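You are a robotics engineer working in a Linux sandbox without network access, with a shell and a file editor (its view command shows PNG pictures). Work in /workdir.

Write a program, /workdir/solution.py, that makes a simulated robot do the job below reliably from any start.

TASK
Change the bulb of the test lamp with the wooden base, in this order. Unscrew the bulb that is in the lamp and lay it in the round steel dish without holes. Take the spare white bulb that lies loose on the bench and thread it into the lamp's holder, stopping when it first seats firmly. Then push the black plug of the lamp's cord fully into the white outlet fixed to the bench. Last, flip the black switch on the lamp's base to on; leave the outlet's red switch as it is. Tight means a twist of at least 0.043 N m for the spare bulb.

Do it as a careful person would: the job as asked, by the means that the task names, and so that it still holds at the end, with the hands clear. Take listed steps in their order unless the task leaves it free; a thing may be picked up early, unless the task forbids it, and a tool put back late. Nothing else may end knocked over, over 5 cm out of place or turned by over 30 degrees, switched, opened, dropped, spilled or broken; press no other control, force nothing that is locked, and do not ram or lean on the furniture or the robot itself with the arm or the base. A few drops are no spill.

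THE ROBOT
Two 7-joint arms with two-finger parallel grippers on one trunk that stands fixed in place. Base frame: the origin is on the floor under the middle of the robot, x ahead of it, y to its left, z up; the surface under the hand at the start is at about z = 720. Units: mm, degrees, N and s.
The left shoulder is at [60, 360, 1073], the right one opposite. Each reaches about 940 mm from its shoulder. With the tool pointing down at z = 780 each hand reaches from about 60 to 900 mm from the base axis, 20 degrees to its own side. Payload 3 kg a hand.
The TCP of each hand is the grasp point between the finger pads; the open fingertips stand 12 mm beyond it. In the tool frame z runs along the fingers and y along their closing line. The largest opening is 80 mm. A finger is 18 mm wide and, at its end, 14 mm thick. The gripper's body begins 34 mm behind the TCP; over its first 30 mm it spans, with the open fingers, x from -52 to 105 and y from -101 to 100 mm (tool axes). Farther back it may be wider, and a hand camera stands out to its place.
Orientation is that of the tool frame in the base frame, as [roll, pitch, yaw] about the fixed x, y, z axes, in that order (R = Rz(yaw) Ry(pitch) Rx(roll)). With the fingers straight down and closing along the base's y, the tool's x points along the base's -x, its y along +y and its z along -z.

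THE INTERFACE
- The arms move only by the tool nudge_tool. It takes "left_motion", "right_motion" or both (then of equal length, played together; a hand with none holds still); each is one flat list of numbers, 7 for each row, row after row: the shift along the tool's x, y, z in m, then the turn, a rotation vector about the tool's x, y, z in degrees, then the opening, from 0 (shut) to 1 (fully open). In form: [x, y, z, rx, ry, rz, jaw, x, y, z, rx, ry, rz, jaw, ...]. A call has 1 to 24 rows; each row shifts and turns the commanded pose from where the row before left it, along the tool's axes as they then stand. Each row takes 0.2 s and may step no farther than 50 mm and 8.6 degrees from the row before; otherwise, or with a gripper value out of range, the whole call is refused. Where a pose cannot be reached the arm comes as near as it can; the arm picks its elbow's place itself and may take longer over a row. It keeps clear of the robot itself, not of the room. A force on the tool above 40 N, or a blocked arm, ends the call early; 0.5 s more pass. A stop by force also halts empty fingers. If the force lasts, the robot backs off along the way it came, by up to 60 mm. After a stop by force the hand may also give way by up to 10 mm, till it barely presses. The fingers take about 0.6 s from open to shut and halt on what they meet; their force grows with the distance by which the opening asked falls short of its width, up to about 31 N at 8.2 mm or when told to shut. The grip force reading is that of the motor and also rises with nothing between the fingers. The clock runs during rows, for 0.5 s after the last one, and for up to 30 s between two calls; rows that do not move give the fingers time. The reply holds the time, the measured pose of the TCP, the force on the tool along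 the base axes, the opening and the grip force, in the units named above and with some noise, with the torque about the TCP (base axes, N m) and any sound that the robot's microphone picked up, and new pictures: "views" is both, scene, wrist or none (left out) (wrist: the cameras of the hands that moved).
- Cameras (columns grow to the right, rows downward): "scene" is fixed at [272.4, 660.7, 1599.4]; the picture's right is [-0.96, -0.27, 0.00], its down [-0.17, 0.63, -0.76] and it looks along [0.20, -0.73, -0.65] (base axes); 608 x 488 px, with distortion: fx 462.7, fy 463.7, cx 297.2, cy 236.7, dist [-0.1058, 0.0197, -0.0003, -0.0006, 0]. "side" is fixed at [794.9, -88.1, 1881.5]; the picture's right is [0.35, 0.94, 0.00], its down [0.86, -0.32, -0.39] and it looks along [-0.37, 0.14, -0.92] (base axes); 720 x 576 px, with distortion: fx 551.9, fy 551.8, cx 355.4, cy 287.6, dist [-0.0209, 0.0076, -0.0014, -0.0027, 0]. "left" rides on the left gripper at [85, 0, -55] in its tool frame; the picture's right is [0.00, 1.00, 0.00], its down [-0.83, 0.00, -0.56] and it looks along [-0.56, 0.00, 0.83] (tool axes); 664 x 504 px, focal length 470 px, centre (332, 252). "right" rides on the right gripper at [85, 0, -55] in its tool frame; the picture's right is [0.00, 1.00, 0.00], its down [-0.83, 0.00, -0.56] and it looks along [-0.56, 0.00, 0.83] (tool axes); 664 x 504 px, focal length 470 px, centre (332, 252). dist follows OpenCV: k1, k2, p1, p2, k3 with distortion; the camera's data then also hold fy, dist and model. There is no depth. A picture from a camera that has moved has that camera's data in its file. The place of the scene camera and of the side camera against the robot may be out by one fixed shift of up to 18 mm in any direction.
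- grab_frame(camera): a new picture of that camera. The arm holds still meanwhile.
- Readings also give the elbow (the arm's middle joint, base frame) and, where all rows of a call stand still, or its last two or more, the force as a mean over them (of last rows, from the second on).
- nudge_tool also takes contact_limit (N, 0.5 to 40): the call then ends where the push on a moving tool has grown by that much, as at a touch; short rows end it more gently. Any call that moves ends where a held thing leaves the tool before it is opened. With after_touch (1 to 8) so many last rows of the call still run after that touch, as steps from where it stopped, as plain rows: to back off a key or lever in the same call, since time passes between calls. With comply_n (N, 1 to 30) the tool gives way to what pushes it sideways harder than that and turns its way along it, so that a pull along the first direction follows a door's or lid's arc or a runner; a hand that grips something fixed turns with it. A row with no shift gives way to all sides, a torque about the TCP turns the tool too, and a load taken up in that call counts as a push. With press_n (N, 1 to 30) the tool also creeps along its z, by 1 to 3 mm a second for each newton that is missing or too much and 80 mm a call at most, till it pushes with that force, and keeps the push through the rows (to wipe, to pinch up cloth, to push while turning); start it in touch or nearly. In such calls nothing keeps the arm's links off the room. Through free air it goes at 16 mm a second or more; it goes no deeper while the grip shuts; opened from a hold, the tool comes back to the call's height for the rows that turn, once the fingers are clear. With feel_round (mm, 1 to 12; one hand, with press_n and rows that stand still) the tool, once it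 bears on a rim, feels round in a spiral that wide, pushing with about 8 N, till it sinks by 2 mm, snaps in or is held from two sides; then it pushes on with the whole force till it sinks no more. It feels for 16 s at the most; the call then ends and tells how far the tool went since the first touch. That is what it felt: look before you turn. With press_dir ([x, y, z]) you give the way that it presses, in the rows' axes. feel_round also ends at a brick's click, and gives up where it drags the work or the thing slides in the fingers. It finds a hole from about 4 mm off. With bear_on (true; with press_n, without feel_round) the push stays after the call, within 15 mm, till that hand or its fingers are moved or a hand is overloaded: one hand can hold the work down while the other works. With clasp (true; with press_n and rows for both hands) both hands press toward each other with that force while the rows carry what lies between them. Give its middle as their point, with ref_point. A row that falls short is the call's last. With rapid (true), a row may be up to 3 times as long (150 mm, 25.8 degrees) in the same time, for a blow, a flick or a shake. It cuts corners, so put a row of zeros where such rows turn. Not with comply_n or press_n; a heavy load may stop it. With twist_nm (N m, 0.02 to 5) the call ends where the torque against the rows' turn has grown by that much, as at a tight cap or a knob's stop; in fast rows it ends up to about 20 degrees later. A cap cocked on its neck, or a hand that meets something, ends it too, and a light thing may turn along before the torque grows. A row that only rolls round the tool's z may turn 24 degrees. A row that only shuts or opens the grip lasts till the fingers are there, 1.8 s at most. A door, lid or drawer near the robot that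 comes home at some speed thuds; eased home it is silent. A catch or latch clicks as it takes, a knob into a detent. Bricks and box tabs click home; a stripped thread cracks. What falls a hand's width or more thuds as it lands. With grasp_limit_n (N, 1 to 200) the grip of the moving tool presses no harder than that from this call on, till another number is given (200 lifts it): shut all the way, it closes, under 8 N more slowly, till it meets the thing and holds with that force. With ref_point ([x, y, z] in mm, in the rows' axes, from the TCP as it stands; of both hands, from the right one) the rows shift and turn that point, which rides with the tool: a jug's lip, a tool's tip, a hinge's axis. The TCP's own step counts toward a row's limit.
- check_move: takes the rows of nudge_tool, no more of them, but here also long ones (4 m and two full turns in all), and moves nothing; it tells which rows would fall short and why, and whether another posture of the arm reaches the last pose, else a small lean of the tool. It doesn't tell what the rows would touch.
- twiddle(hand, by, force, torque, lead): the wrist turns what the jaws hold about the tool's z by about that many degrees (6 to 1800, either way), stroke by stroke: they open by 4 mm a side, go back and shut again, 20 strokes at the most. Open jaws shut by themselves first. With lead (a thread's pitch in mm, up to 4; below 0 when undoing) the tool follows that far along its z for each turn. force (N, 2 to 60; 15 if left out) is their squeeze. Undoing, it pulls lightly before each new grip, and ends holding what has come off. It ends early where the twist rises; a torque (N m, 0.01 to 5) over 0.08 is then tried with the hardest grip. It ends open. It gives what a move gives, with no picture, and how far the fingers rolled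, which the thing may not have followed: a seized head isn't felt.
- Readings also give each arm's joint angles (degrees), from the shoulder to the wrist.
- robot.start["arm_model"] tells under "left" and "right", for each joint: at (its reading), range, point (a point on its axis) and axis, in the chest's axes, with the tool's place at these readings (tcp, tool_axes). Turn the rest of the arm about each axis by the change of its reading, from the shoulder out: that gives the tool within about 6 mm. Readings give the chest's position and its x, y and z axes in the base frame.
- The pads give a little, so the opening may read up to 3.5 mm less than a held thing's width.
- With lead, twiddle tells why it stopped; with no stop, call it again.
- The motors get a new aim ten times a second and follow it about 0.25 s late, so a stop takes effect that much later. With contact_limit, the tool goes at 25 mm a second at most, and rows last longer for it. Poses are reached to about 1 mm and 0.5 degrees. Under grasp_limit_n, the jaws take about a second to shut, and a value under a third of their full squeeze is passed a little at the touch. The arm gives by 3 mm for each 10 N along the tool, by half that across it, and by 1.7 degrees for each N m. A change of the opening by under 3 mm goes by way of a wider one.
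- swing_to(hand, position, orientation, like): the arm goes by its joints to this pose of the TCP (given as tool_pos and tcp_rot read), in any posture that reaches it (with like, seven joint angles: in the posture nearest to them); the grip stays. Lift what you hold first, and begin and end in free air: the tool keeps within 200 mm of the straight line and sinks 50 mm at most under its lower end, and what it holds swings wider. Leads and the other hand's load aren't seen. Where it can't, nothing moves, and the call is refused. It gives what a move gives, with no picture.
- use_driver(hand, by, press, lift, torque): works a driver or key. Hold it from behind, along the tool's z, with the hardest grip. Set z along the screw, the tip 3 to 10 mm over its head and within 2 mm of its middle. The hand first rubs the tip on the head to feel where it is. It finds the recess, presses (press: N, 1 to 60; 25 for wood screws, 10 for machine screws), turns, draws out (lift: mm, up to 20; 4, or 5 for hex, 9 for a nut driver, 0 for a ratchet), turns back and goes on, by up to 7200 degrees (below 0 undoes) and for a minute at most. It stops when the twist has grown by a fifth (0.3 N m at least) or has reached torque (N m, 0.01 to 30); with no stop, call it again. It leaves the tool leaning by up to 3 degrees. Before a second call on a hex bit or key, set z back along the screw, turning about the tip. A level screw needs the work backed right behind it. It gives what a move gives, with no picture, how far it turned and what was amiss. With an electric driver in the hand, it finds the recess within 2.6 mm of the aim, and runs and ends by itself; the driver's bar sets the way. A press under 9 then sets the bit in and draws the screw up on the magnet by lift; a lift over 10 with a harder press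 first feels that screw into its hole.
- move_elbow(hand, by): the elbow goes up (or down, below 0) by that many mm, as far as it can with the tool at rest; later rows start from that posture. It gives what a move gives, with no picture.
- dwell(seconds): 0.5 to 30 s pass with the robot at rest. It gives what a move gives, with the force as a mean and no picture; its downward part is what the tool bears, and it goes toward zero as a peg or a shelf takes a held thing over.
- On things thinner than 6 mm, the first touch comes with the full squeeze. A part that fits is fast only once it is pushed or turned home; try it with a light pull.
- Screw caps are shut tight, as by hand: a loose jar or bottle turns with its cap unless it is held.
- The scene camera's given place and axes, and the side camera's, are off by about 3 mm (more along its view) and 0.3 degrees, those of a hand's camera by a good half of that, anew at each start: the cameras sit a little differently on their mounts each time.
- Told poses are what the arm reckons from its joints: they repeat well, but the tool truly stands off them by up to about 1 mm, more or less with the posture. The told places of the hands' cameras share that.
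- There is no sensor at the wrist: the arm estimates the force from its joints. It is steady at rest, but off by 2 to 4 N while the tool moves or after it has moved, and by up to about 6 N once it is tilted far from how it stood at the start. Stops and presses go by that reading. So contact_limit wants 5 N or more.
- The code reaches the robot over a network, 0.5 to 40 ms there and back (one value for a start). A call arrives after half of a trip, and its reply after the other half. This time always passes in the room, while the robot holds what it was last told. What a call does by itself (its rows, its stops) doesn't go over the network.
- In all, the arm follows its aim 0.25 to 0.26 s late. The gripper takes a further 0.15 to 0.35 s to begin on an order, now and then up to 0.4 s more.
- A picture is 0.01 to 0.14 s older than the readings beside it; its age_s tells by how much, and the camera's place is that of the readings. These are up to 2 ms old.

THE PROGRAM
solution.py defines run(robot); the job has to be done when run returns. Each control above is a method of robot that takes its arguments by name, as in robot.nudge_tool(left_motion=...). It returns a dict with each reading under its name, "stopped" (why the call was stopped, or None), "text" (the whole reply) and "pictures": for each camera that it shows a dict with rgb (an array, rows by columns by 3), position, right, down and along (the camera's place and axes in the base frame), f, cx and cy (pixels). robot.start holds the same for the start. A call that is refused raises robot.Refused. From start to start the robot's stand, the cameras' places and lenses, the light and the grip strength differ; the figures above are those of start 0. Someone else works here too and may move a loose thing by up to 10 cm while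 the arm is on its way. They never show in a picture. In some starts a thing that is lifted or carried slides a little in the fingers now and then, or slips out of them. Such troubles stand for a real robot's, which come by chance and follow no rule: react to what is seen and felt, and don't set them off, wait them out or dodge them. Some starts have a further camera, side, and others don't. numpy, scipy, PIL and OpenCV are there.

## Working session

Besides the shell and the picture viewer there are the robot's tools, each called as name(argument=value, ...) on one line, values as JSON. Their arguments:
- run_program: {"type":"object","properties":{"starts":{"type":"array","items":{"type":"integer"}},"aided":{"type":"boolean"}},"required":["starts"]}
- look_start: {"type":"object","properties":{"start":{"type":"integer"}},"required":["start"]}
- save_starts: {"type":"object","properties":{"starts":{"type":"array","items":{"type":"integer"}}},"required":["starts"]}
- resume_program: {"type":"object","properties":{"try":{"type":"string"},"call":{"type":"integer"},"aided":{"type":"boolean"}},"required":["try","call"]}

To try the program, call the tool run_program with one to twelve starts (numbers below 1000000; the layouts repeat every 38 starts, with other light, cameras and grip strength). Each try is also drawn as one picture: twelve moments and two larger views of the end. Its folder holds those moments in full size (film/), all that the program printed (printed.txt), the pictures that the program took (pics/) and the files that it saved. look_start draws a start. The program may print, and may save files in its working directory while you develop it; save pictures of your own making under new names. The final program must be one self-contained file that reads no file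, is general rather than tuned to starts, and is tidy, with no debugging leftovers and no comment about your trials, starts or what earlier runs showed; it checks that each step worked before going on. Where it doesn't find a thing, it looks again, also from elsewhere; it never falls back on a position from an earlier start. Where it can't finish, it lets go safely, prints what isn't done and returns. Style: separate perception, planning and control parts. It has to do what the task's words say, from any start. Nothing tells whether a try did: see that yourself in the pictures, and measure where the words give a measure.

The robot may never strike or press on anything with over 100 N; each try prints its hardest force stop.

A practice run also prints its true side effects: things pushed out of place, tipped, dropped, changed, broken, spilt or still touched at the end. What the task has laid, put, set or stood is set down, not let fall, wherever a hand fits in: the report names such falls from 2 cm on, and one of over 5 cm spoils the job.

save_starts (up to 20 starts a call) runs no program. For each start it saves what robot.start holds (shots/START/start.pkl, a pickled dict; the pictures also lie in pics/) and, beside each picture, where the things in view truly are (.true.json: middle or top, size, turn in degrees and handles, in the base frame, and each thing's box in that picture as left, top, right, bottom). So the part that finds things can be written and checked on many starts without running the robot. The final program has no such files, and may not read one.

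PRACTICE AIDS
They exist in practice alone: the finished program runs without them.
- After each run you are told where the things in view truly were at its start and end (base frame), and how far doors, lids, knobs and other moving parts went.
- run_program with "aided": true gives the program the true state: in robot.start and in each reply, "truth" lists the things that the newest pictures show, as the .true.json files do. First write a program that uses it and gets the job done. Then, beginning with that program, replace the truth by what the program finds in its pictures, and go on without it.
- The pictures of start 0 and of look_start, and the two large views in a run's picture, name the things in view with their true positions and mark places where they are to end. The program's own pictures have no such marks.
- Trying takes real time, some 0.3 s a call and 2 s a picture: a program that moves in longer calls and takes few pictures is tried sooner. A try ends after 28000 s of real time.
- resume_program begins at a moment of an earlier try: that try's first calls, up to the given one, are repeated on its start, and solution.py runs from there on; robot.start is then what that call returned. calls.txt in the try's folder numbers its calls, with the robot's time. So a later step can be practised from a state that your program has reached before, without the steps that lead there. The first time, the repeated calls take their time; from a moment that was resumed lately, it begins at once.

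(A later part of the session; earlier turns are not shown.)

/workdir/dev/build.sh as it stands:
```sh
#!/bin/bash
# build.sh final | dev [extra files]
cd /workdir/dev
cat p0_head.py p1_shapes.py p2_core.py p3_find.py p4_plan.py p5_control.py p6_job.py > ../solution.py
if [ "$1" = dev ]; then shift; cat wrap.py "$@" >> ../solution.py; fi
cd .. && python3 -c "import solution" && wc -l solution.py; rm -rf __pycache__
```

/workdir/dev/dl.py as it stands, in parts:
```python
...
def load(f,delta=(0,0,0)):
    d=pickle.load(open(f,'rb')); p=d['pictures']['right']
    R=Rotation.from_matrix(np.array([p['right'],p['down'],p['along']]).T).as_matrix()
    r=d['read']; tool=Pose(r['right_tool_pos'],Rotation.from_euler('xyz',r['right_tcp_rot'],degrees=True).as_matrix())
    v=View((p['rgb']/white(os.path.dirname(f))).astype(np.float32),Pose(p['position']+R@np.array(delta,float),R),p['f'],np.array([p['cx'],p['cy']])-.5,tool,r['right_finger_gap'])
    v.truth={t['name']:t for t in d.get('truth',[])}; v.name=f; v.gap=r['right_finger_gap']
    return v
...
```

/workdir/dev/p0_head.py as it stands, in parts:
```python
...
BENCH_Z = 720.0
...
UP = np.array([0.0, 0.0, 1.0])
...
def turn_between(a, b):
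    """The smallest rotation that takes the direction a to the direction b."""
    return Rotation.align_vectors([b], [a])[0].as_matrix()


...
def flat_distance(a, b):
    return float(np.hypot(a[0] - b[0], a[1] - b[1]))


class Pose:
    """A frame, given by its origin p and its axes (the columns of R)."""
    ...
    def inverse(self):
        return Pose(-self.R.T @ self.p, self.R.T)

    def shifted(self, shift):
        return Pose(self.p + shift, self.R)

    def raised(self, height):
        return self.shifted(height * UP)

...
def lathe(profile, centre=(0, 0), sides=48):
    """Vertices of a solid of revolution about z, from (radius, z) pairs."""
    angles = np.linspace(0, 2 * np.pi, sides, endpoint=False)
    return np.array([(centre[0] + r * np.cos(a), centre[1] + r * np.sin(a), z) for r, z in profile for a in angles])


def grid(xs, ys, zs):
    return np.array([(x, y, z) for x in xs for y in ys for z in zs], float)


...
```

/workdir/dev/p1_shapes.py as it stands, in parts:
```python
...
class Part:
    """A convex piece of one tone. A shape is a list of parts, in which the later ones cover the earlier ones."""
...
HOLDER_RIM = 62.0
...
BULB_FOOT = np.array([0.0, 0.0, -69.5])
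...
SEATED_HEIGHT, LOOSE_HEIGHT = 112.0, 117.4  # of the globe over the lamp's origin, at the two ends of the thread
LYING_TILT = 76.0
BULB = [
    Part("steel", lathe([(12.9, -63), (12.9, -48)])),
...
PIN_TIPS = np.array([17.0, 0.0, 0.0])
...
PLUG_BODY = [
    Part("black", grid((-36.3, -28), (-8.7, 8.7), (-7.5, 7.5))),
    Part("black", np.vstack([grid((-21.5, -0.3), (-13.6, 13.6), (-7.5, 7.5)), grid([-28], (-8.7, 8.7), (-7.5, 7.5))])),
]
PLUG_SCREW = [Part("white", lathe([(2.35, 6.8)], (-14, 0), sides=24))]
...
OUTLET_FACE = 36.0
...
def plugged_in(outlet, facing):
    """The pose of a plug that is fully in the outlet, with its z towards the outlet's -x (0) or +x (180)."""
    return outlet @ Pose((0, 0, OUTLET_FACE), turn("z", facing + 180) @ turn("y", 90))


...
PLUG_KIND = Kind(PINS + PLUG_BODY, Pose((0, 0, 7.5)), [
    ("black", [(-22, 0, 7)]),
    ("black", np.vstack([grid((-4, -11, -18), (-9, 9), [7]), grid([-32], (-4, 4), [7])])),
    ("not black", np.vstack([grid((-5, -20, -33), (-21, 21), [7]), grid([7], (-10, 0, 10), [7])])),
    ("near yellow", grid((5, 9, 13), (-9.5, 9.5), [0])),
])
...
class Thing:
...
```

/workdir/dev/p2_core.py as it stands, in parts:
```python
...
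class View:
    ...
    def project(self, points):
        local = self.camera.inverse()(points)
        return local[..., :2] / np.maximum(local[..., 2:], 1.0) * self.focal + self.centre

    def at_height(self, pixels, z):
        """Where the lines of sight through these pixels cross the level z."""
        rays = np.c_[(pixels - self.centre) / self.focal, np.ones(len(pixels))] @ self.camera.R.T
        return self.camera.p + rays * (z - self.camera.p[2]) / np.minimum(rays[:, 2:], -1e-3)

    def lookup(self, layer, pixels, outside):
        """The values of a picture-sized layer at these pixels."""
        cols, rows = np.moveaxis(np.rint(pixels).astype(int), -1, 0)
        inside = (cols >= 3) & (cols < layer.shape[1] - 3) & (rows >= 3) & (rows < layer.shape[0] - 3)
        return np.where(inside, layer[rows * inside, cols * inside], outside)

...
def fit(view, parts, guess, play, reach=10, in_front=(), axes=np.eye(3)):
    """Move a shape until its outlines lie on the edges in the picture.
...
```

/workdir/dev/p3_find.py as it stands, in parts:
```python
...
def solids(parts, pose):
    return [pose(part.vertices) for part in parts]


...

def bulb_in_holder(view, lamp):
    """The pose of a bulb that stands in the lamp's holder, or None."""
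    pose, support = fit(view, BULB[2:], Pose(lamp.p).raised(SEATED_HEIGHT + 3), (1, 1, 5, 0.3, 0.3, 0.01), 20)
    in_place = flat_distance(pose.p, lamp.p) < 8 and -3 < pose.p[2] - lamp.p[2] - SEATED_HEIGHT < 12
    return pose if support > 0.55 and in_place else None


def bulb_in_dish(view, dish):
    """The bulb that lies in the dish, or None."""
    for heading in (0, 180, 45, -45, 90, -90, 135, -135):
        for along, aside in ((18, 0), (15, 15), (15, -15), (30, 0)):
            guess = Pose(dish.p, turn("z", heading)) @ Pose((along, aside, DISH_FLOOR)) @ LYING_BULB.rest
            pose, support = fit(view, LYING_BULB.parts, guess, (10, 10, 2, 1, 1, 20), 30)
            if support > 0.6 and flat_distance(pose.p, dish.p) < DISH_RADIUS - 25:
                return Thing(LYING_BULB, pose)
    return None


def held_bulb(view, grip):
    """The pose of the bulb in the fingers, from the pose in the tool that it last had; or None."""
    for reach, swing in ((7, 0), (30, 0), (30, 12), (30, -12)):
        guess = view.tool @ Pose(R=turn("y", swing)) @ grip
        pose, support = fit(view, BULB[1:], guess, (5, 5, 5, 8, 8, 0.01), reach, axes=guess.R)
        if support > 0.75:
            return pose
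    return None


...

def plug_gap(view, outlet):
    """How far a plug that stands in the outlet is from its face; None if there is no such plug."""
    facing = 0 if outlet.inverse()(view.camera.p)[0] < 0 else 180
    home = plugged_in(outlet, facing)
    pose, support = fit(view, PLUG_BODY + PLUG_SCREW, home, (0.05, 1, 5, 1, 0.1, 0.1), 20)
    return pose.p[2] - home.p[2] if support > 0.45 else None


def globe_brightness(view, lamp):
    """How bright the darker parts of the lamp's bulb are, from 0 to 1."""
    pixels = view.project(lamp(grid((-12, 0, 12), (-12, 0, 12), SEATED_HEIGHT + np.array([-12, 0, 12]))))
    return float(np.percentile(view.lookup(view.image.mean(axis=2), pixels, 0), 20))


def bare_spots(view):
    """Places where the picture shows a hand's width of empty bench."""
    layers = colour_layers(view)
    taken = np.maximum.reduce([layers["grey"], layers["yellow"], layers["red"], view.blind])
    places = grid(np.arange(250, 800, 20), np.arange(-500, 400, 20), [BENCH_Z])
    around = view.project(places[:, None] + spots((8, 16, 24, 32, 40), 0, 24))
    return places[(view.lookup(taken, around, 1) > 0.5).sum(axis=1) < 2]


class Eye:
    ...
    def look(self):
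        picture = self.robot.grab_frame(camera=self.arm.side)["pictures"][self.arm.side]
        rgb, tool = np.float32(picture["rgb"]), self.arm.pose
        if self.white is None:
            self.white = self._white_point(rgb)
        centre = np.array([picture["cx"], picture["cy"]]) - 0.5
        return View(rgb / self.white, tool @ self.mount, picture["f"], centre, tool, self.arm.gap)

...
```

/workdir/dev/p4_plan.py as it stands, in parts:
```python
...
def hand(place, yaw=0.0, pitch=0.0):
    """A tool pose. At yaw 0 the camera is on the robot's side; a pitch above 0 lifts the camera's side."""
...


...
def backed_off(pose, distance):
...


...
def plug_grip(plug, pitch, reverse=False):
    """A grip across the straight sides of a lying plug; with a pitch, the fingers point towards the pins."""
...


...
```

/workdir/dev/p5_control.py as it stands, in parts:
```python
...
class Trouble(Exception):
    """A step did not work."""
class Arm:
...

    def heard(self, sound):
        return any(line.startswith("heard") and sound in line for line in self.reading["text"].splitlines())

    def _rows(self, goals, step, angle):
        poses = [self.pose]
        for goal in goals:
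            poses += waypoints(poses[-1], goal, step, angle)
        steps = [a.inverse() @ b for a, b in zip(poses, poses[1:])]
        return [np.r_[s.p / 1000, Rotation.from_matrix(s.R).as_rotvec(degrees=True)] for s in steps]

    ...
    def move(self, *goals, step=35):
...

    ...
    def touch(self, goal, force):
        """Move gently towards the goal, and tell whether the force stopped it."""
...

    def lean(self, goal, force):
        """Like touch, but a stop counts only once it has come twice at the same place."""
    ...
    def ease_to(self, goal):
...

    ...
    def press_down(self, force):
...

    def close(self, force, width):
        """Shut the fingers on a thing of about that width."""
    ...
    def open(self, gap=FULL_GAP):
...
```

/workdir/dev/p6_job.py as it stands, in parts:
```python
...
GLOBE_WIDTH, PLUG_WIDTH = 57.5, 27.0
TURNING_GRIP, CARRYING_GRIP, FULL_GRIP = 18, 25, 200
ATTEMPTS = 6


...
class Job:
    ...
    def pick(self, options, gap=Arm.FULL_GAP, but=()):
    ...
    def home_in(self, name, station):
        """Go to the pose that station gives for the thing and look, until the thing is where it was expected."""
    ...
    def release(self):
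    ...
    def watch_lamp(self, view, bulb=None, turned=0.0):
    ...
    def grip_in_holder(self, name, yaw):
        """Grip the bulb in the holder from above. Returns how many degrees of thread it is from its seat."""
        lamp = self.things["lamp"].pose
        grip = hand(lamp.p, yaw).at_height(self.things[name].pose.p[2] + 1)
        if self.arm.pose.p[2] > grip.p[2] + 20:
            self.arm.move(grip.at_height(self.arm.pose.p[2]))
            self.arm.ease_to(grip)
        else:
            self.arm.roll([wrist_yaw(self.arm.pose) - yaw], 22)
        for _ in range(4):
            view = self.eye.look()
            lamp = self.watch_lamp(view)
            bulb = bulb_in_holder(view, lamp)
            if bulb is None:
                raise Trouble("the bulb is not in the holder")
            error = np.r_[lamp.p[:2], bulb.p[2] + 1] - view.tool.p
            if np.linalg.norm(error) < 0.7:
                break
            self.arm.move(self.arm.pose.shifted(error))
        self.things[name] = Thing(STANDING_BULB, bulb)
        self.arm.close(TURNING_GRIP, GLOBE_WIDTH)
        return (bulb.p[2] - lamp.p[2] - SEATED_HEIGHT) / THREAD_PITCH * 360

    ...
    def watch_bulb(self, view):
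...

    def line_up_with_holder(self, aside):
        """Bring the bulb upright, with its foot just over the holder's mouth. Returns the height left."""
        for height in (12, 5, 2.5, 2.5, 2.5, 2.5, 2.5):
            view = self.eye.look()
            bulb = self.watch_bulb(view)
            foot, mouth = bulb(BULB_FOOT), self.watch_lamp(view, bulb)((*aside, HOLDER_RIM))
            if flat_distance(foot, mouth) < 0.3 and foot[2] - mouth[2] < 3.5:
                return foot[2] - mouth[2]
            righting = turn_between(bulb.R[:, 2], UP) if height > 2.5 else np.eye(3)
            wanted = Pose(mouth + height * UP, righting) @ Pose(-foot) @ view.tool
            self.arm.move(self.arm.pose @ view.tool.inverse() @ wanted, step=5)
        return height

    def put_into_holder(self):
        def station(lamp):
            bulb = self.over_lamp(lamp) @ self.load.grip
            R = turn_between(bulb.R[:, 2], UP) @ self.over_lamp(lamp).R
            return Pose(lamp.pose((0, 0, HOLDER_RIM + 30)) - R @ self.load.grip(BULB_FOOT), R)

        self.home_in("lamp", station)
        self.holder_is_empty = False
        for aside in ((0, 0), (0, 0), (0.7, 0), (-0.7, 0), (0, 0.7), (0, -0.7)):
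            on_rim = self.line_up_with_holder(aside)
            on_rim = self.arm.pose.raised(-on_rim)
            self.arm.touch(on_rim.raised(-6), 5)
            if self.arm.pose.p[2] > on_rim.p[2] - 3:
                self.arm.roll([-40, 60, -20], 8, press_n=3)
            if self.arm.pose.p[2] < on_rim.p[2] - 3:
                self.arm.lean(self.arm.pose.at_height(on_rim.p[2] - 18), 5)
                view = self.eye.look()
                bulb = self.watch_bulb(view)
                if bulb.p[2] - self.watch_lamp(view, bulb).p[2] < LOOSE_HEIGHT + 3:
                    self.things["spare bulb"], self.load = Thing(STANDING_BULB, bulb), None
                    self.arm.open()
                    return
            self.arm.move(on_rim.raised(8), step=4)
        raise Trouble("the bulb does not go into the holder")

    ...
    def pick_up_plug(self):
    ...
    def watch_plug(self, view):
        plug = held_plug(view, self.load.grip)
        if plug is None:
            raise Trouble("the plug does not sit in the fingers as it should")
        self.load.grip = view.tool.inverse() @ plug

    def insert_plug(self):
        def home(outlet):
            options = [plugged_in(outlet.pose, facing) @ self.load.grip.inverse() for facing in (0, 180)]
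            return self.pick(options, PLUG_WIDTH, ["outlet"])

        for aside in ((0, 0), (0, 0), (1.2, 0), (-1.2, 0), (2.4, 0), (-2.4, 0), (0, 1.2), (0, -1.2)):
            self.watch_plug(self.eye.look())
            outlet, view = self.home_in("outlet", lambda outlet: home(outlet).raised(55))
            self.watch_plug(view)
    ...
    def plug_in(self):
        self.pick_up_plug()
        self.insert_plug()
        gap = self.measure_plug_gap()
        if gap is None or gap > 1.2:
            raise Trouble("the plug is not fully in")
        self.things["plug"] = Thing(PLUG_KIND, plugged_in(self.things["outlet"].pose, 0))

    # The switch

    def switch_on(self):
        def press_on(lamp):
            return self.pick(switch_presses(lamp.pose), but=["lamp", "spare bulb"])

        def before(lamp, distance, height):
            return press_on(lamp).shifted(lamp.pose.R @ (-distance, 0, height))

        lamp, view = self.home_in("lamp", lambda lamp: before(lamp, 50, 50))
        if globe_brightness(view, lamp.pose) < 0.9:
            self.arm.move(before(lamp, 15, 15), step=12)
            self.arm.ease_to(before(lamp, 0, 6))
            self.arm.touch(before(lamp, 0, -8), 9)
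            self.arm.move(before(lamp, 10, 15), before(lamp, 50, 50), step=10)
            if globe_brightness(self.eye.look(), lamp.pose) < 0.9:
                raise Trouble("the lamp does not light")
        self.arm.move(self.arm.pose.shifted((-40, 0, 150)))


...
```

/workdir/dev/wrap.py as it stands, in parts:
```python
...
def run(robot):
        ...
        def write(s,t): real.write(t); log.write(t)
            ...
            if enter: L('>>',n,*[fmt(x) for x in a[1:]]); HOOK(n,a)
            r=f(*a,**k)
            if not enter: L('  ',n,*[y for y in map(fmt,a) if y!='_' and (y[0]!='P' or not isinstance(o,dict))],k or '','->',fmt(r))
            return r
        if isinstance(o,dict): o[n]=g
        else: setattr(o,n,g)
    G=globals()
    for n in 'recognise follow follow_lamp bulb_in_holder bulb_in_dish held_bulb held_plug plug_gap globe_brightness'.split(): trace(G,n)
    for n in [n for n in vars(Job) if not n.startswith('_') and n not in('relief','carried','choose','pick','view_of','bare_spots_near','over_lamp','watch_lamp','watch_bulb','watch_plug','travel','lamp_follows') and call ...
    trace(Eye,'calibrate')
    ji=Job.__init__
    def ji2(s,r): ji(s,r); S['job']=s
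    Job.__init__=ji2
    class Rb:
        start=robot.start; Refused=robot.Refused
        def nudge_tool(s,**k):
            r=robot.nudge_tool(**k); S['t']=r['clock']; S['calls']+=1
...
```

```bash
cd /workdir/dev && cat > ed.py <<'EOF'
def sub(f,a,b,n=1):
    s=open(f).read(); assert s.count(a)>=1,(f,a)
    if n==1: assert s.count(a)==1,(f,a,s.count(a))
    open(f,'w').write(s.replace(a,b))
def between(f,a,b,new):
    """replace from the start of a up to the start of b"""
    s=open(f).read(); assert s.count(a)==1,(a,s.count(a)); i=s.index(a); j=s.index(b,i+1) if b else len(s)
    open(f,'w').write(s[:i]+new+s[j:])
EOF
python3 - <<'EOF'
from ed import *
between('p3_find.py','def bulb_in_holder','def bulb_in_dish','''def bulb_in_holder(view, lamp):
    """The pose of a bulb that stands in the lamp's holder, or None."""
    guess = Pose(lamp.p).raised(SEATED_HEIGHT + 3)
    pose, support = fit(view, [GLOBE], guess, (1, 1, 5, 0.3, 0.3, 0.01), 20, solids([NECK], guess))
    in_place = flat_distance(pose.p, lamp.p) < 8 and -3 < pose.p[2] - lamp.p[2] - SEATED_HEIGHT < 12
    return pose if support > 0.5 and in_place else None


''')
between('p1_shapes.py','BULB = [','# Plug:','''CAP = Part("steel", lathe([(12.9, -63), (12.9, -48)]))
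NECK = Part("white", lathe([(13.17, -47.85), (15.92, -32.65)]))
GLOBE = Part("white", lathe([(15.92, -32.65), (27, -14.15), (30, 0), (27, 14), (16.25, 25.8), (0, 30)]))
BULB = [CAP, NECK, GLOBE]

''')
sub('p1_shapes.py','BULB[1:]','[NECK, GLOBE]',0)
sub('p3_find.py','BULB[1:]','[NECK, GLOBE]',0)
between('p3_find.py','def plug_gap','def bare_spots','''def plug_gap(view, outlet):
    """How far a plug that stands in the outlet is from its face; None if there is no such plug."""
    home = plugged_in(outlet, 0)
    fits = [fit(view, PLUG_BODY + PLUG_SCREW, home.raised(gap), (0.05, 1, 5, 1, 0.1, 0.1), 14) for gap in (0, 5, 10, 15)]
    pose, support = max(fits, key=lambda result: result[1])
    return pose.p[2] - home.p[2] if support > 0.45 else None


def is_lit(view, lamp):
    """Whether the lamp's bulb glows: it is then bright all over, with no shading."""
    pixels = view.project(lamp(grid((-12, 0, 12), (-12, 0, 12), SEATED_HEIGHT + np.array([-12, 0, 12]))))
    darker, lighter = np.percentile(view.lookup(view.image.mean(axis=2), pixels, 0), [15, 85])
    return darker > max(0.88 * lighter, 1.5 * np.median(view.image))


''')
between('p5_control.py','    def heard','    def _rows','')
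sub('p6_job.py','''            if np.linalg.norm(error) < 0.7:
                break
            self.arm.move(self.arm.pose.shifted(error))
''','''            if np.hypot(*error[:2]) < 0.7 and abs(error[2]) < 1.5 and view.tool.tilt > 179.6:
                break
            self.arm.move(hand(view.tool.p + DAMPING * error, yaw))
''')
sub('p6_job.py','ATTEMPTS = 6\n','DAMPING = 0.7  # the share of a small error that one correction takes out, as the arm overshoots\nATTEMPTS = 6\n')
between('p6_job.py','    def line_up_with_holder','    def put_into_holder','''    def line_up_with_holder(self, aside):
        """Bring the bulb upright over the holder's mouth. Returns the tool pose at which its foot is at the rim."""
        for height in (12, 5, 3, 3, 3, 3):
            view = self.eye.look()
            bulb = self.watch_bulb(view)
            foot = bulb(BULB_FOOT)
            error = self.watch_lamp(view, bulb)((*aside, HOLDER_RIM)) - foot
            if np.hypot(*error[:2]) < 0.5 and error[2] > -6:
                break
            righting = turn_between(bulb.R[:, 2], UP) if bulb.tilt > 0.7 else np.eye(3)
            shift = error * (DAMPING, DAMPING, 1) + height * UP
            self.arm.move(Pose(foot + shift, righting) @ Pose(-foot) @ view.tool, step=5)
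        return self.arm.pose.at_height(view.tool.p[2] + error[2])

''')
sub('p6_job.py','''            on_rim = self.arm.pose.raised(-on_rim)
''','')
between('p6_job.py','    def insert_plug','    # The switch','''    def plug_home(self, outlet):
        """The tool pose at which the plug in the fingers is fully in the outlet."""
        options = [plugged_in(outlet.pose, facing) @ self.load.grip.inverse() for facing in (0, 180)]
        return self.pick(options, PLUG_WIDTH, ["outlet"])

    def line_up_with_outlet(self, aside):
        """Bring the pins just over the outlet's holes. Returns the tool pose at which the plug is fully in."""
        self.watch_plug(self.eye.look())
        outlet, view = self.home_in("outlet", lambda outlet: self.plug_home(outlet).raised(55))
        for height in (12, 5, 3, 3, 3, 3):
            pins = self.watch_plug(view)(PIN_TIPS)
            error = outlet.pose((*aside, OUTLET_FACE)) - pins
            if np.hypot(*error[:2]) < 0.4 and error[2] > -6:
                break
            righting = self.plug_home(outlet).R @ view.tool.R.T if height > 3 else np.eye(3)
            shift = error * (DAMPING, DAMPING, 1) + height * UP
            self.arm.move(Pose(pins + shift, righting) @ Pose(-pins) @ view.tool, step=8)
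            view = self.eye.look()
        return view.tool.raised(outlet.pose.p[2] + OUTLET_FACE - view.tool(self.load.grip.p)[2])

    def enter_outlet(self):
        for aside in ((0, 0), (0, 0), (1.2, 0), (-1.2, 0), (2.4, 0), (-2.4, 0), (0, 1.2), (0, -1.2)):
            home = self.line_up_with_outlet(aside)
            self.plug_may_be_in = True
            self.arm.lean(home.raised(8), 10)
            if self.arm.pose.p[2] < home.p[2] + PIN_TIPS[0] - 4:
                self.arm.touch(self.arm.pose.at_height(home.p[2]), 12)
                return
            self.arm.move(self.arm.pose.raised(15), step=5)
        raise Trouble("the pins do not go into the outlet")

    def regrip_plug(self, gap):
        lying = PLUG_KIND.rest.raised(BENCH_Z)
        grip = plugged_in(self.things["outlet"].pose, 0).raised(gap + 2) @ lying.inverse() @ plug_grip(lying, 45)
        self.arm.open(PLUG_WIDTH + 18)
        self.arm.move(backed_off(grip, 45), step=12)
        self.arm.ease_to(grip)
        self.arm.close(FULL_GRIP, PLUG_WIDTH)

    def measure_plug_gap(self):
        def station(outlet):
            return hand(outlet.pose((-35, 0, 105)), outlet.pose.heading, -35)

        outlet, view = self.home_in("outlet", station)
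        return plug_gap(view, outlet.pose)

    def plug_in(self):
        gap = self.measure_plug_gap() if self.plug_may_be_in else None
        if gap is None:
            self.pick_up_plug()
            self.enter_outlet()
        else:
            self.regrip_plug(gap)
        self.arm.press_down(28)
        self.release()
        gap = self.measure_plug_gap()
        if gap is None or gap > 1.0:
            raise Trouble("the plug is not fully in")
        self.things["plug"] = Thing(PLUG_KIND, plugged_in(self.things["outlet"].pose, 0))

''')
sub('p6_job.py','''        self.load.grip = view.tool.inverse() @ plug
''','''        self.load.grip = view.tool.inverse() @ plug
        return plug
''')
sub('p6_job.py','globe_brightness(view, lamp.pose) < 0.9','not is_lit(view, lamp.pose)')
sub('p6_job.py','globe_brightness(self.eye.look(), lamp.pose) < 0.9','not is_lit(self.eye.look(), lamp.pose)')
sub('wrap.py','globe_brightness','is_lit')
sub('wrap.py',"'lamp_follows')","'lamp_follows','plug_home')")
EOF
./build.sh dev
```

```text
1360 solution.py
```

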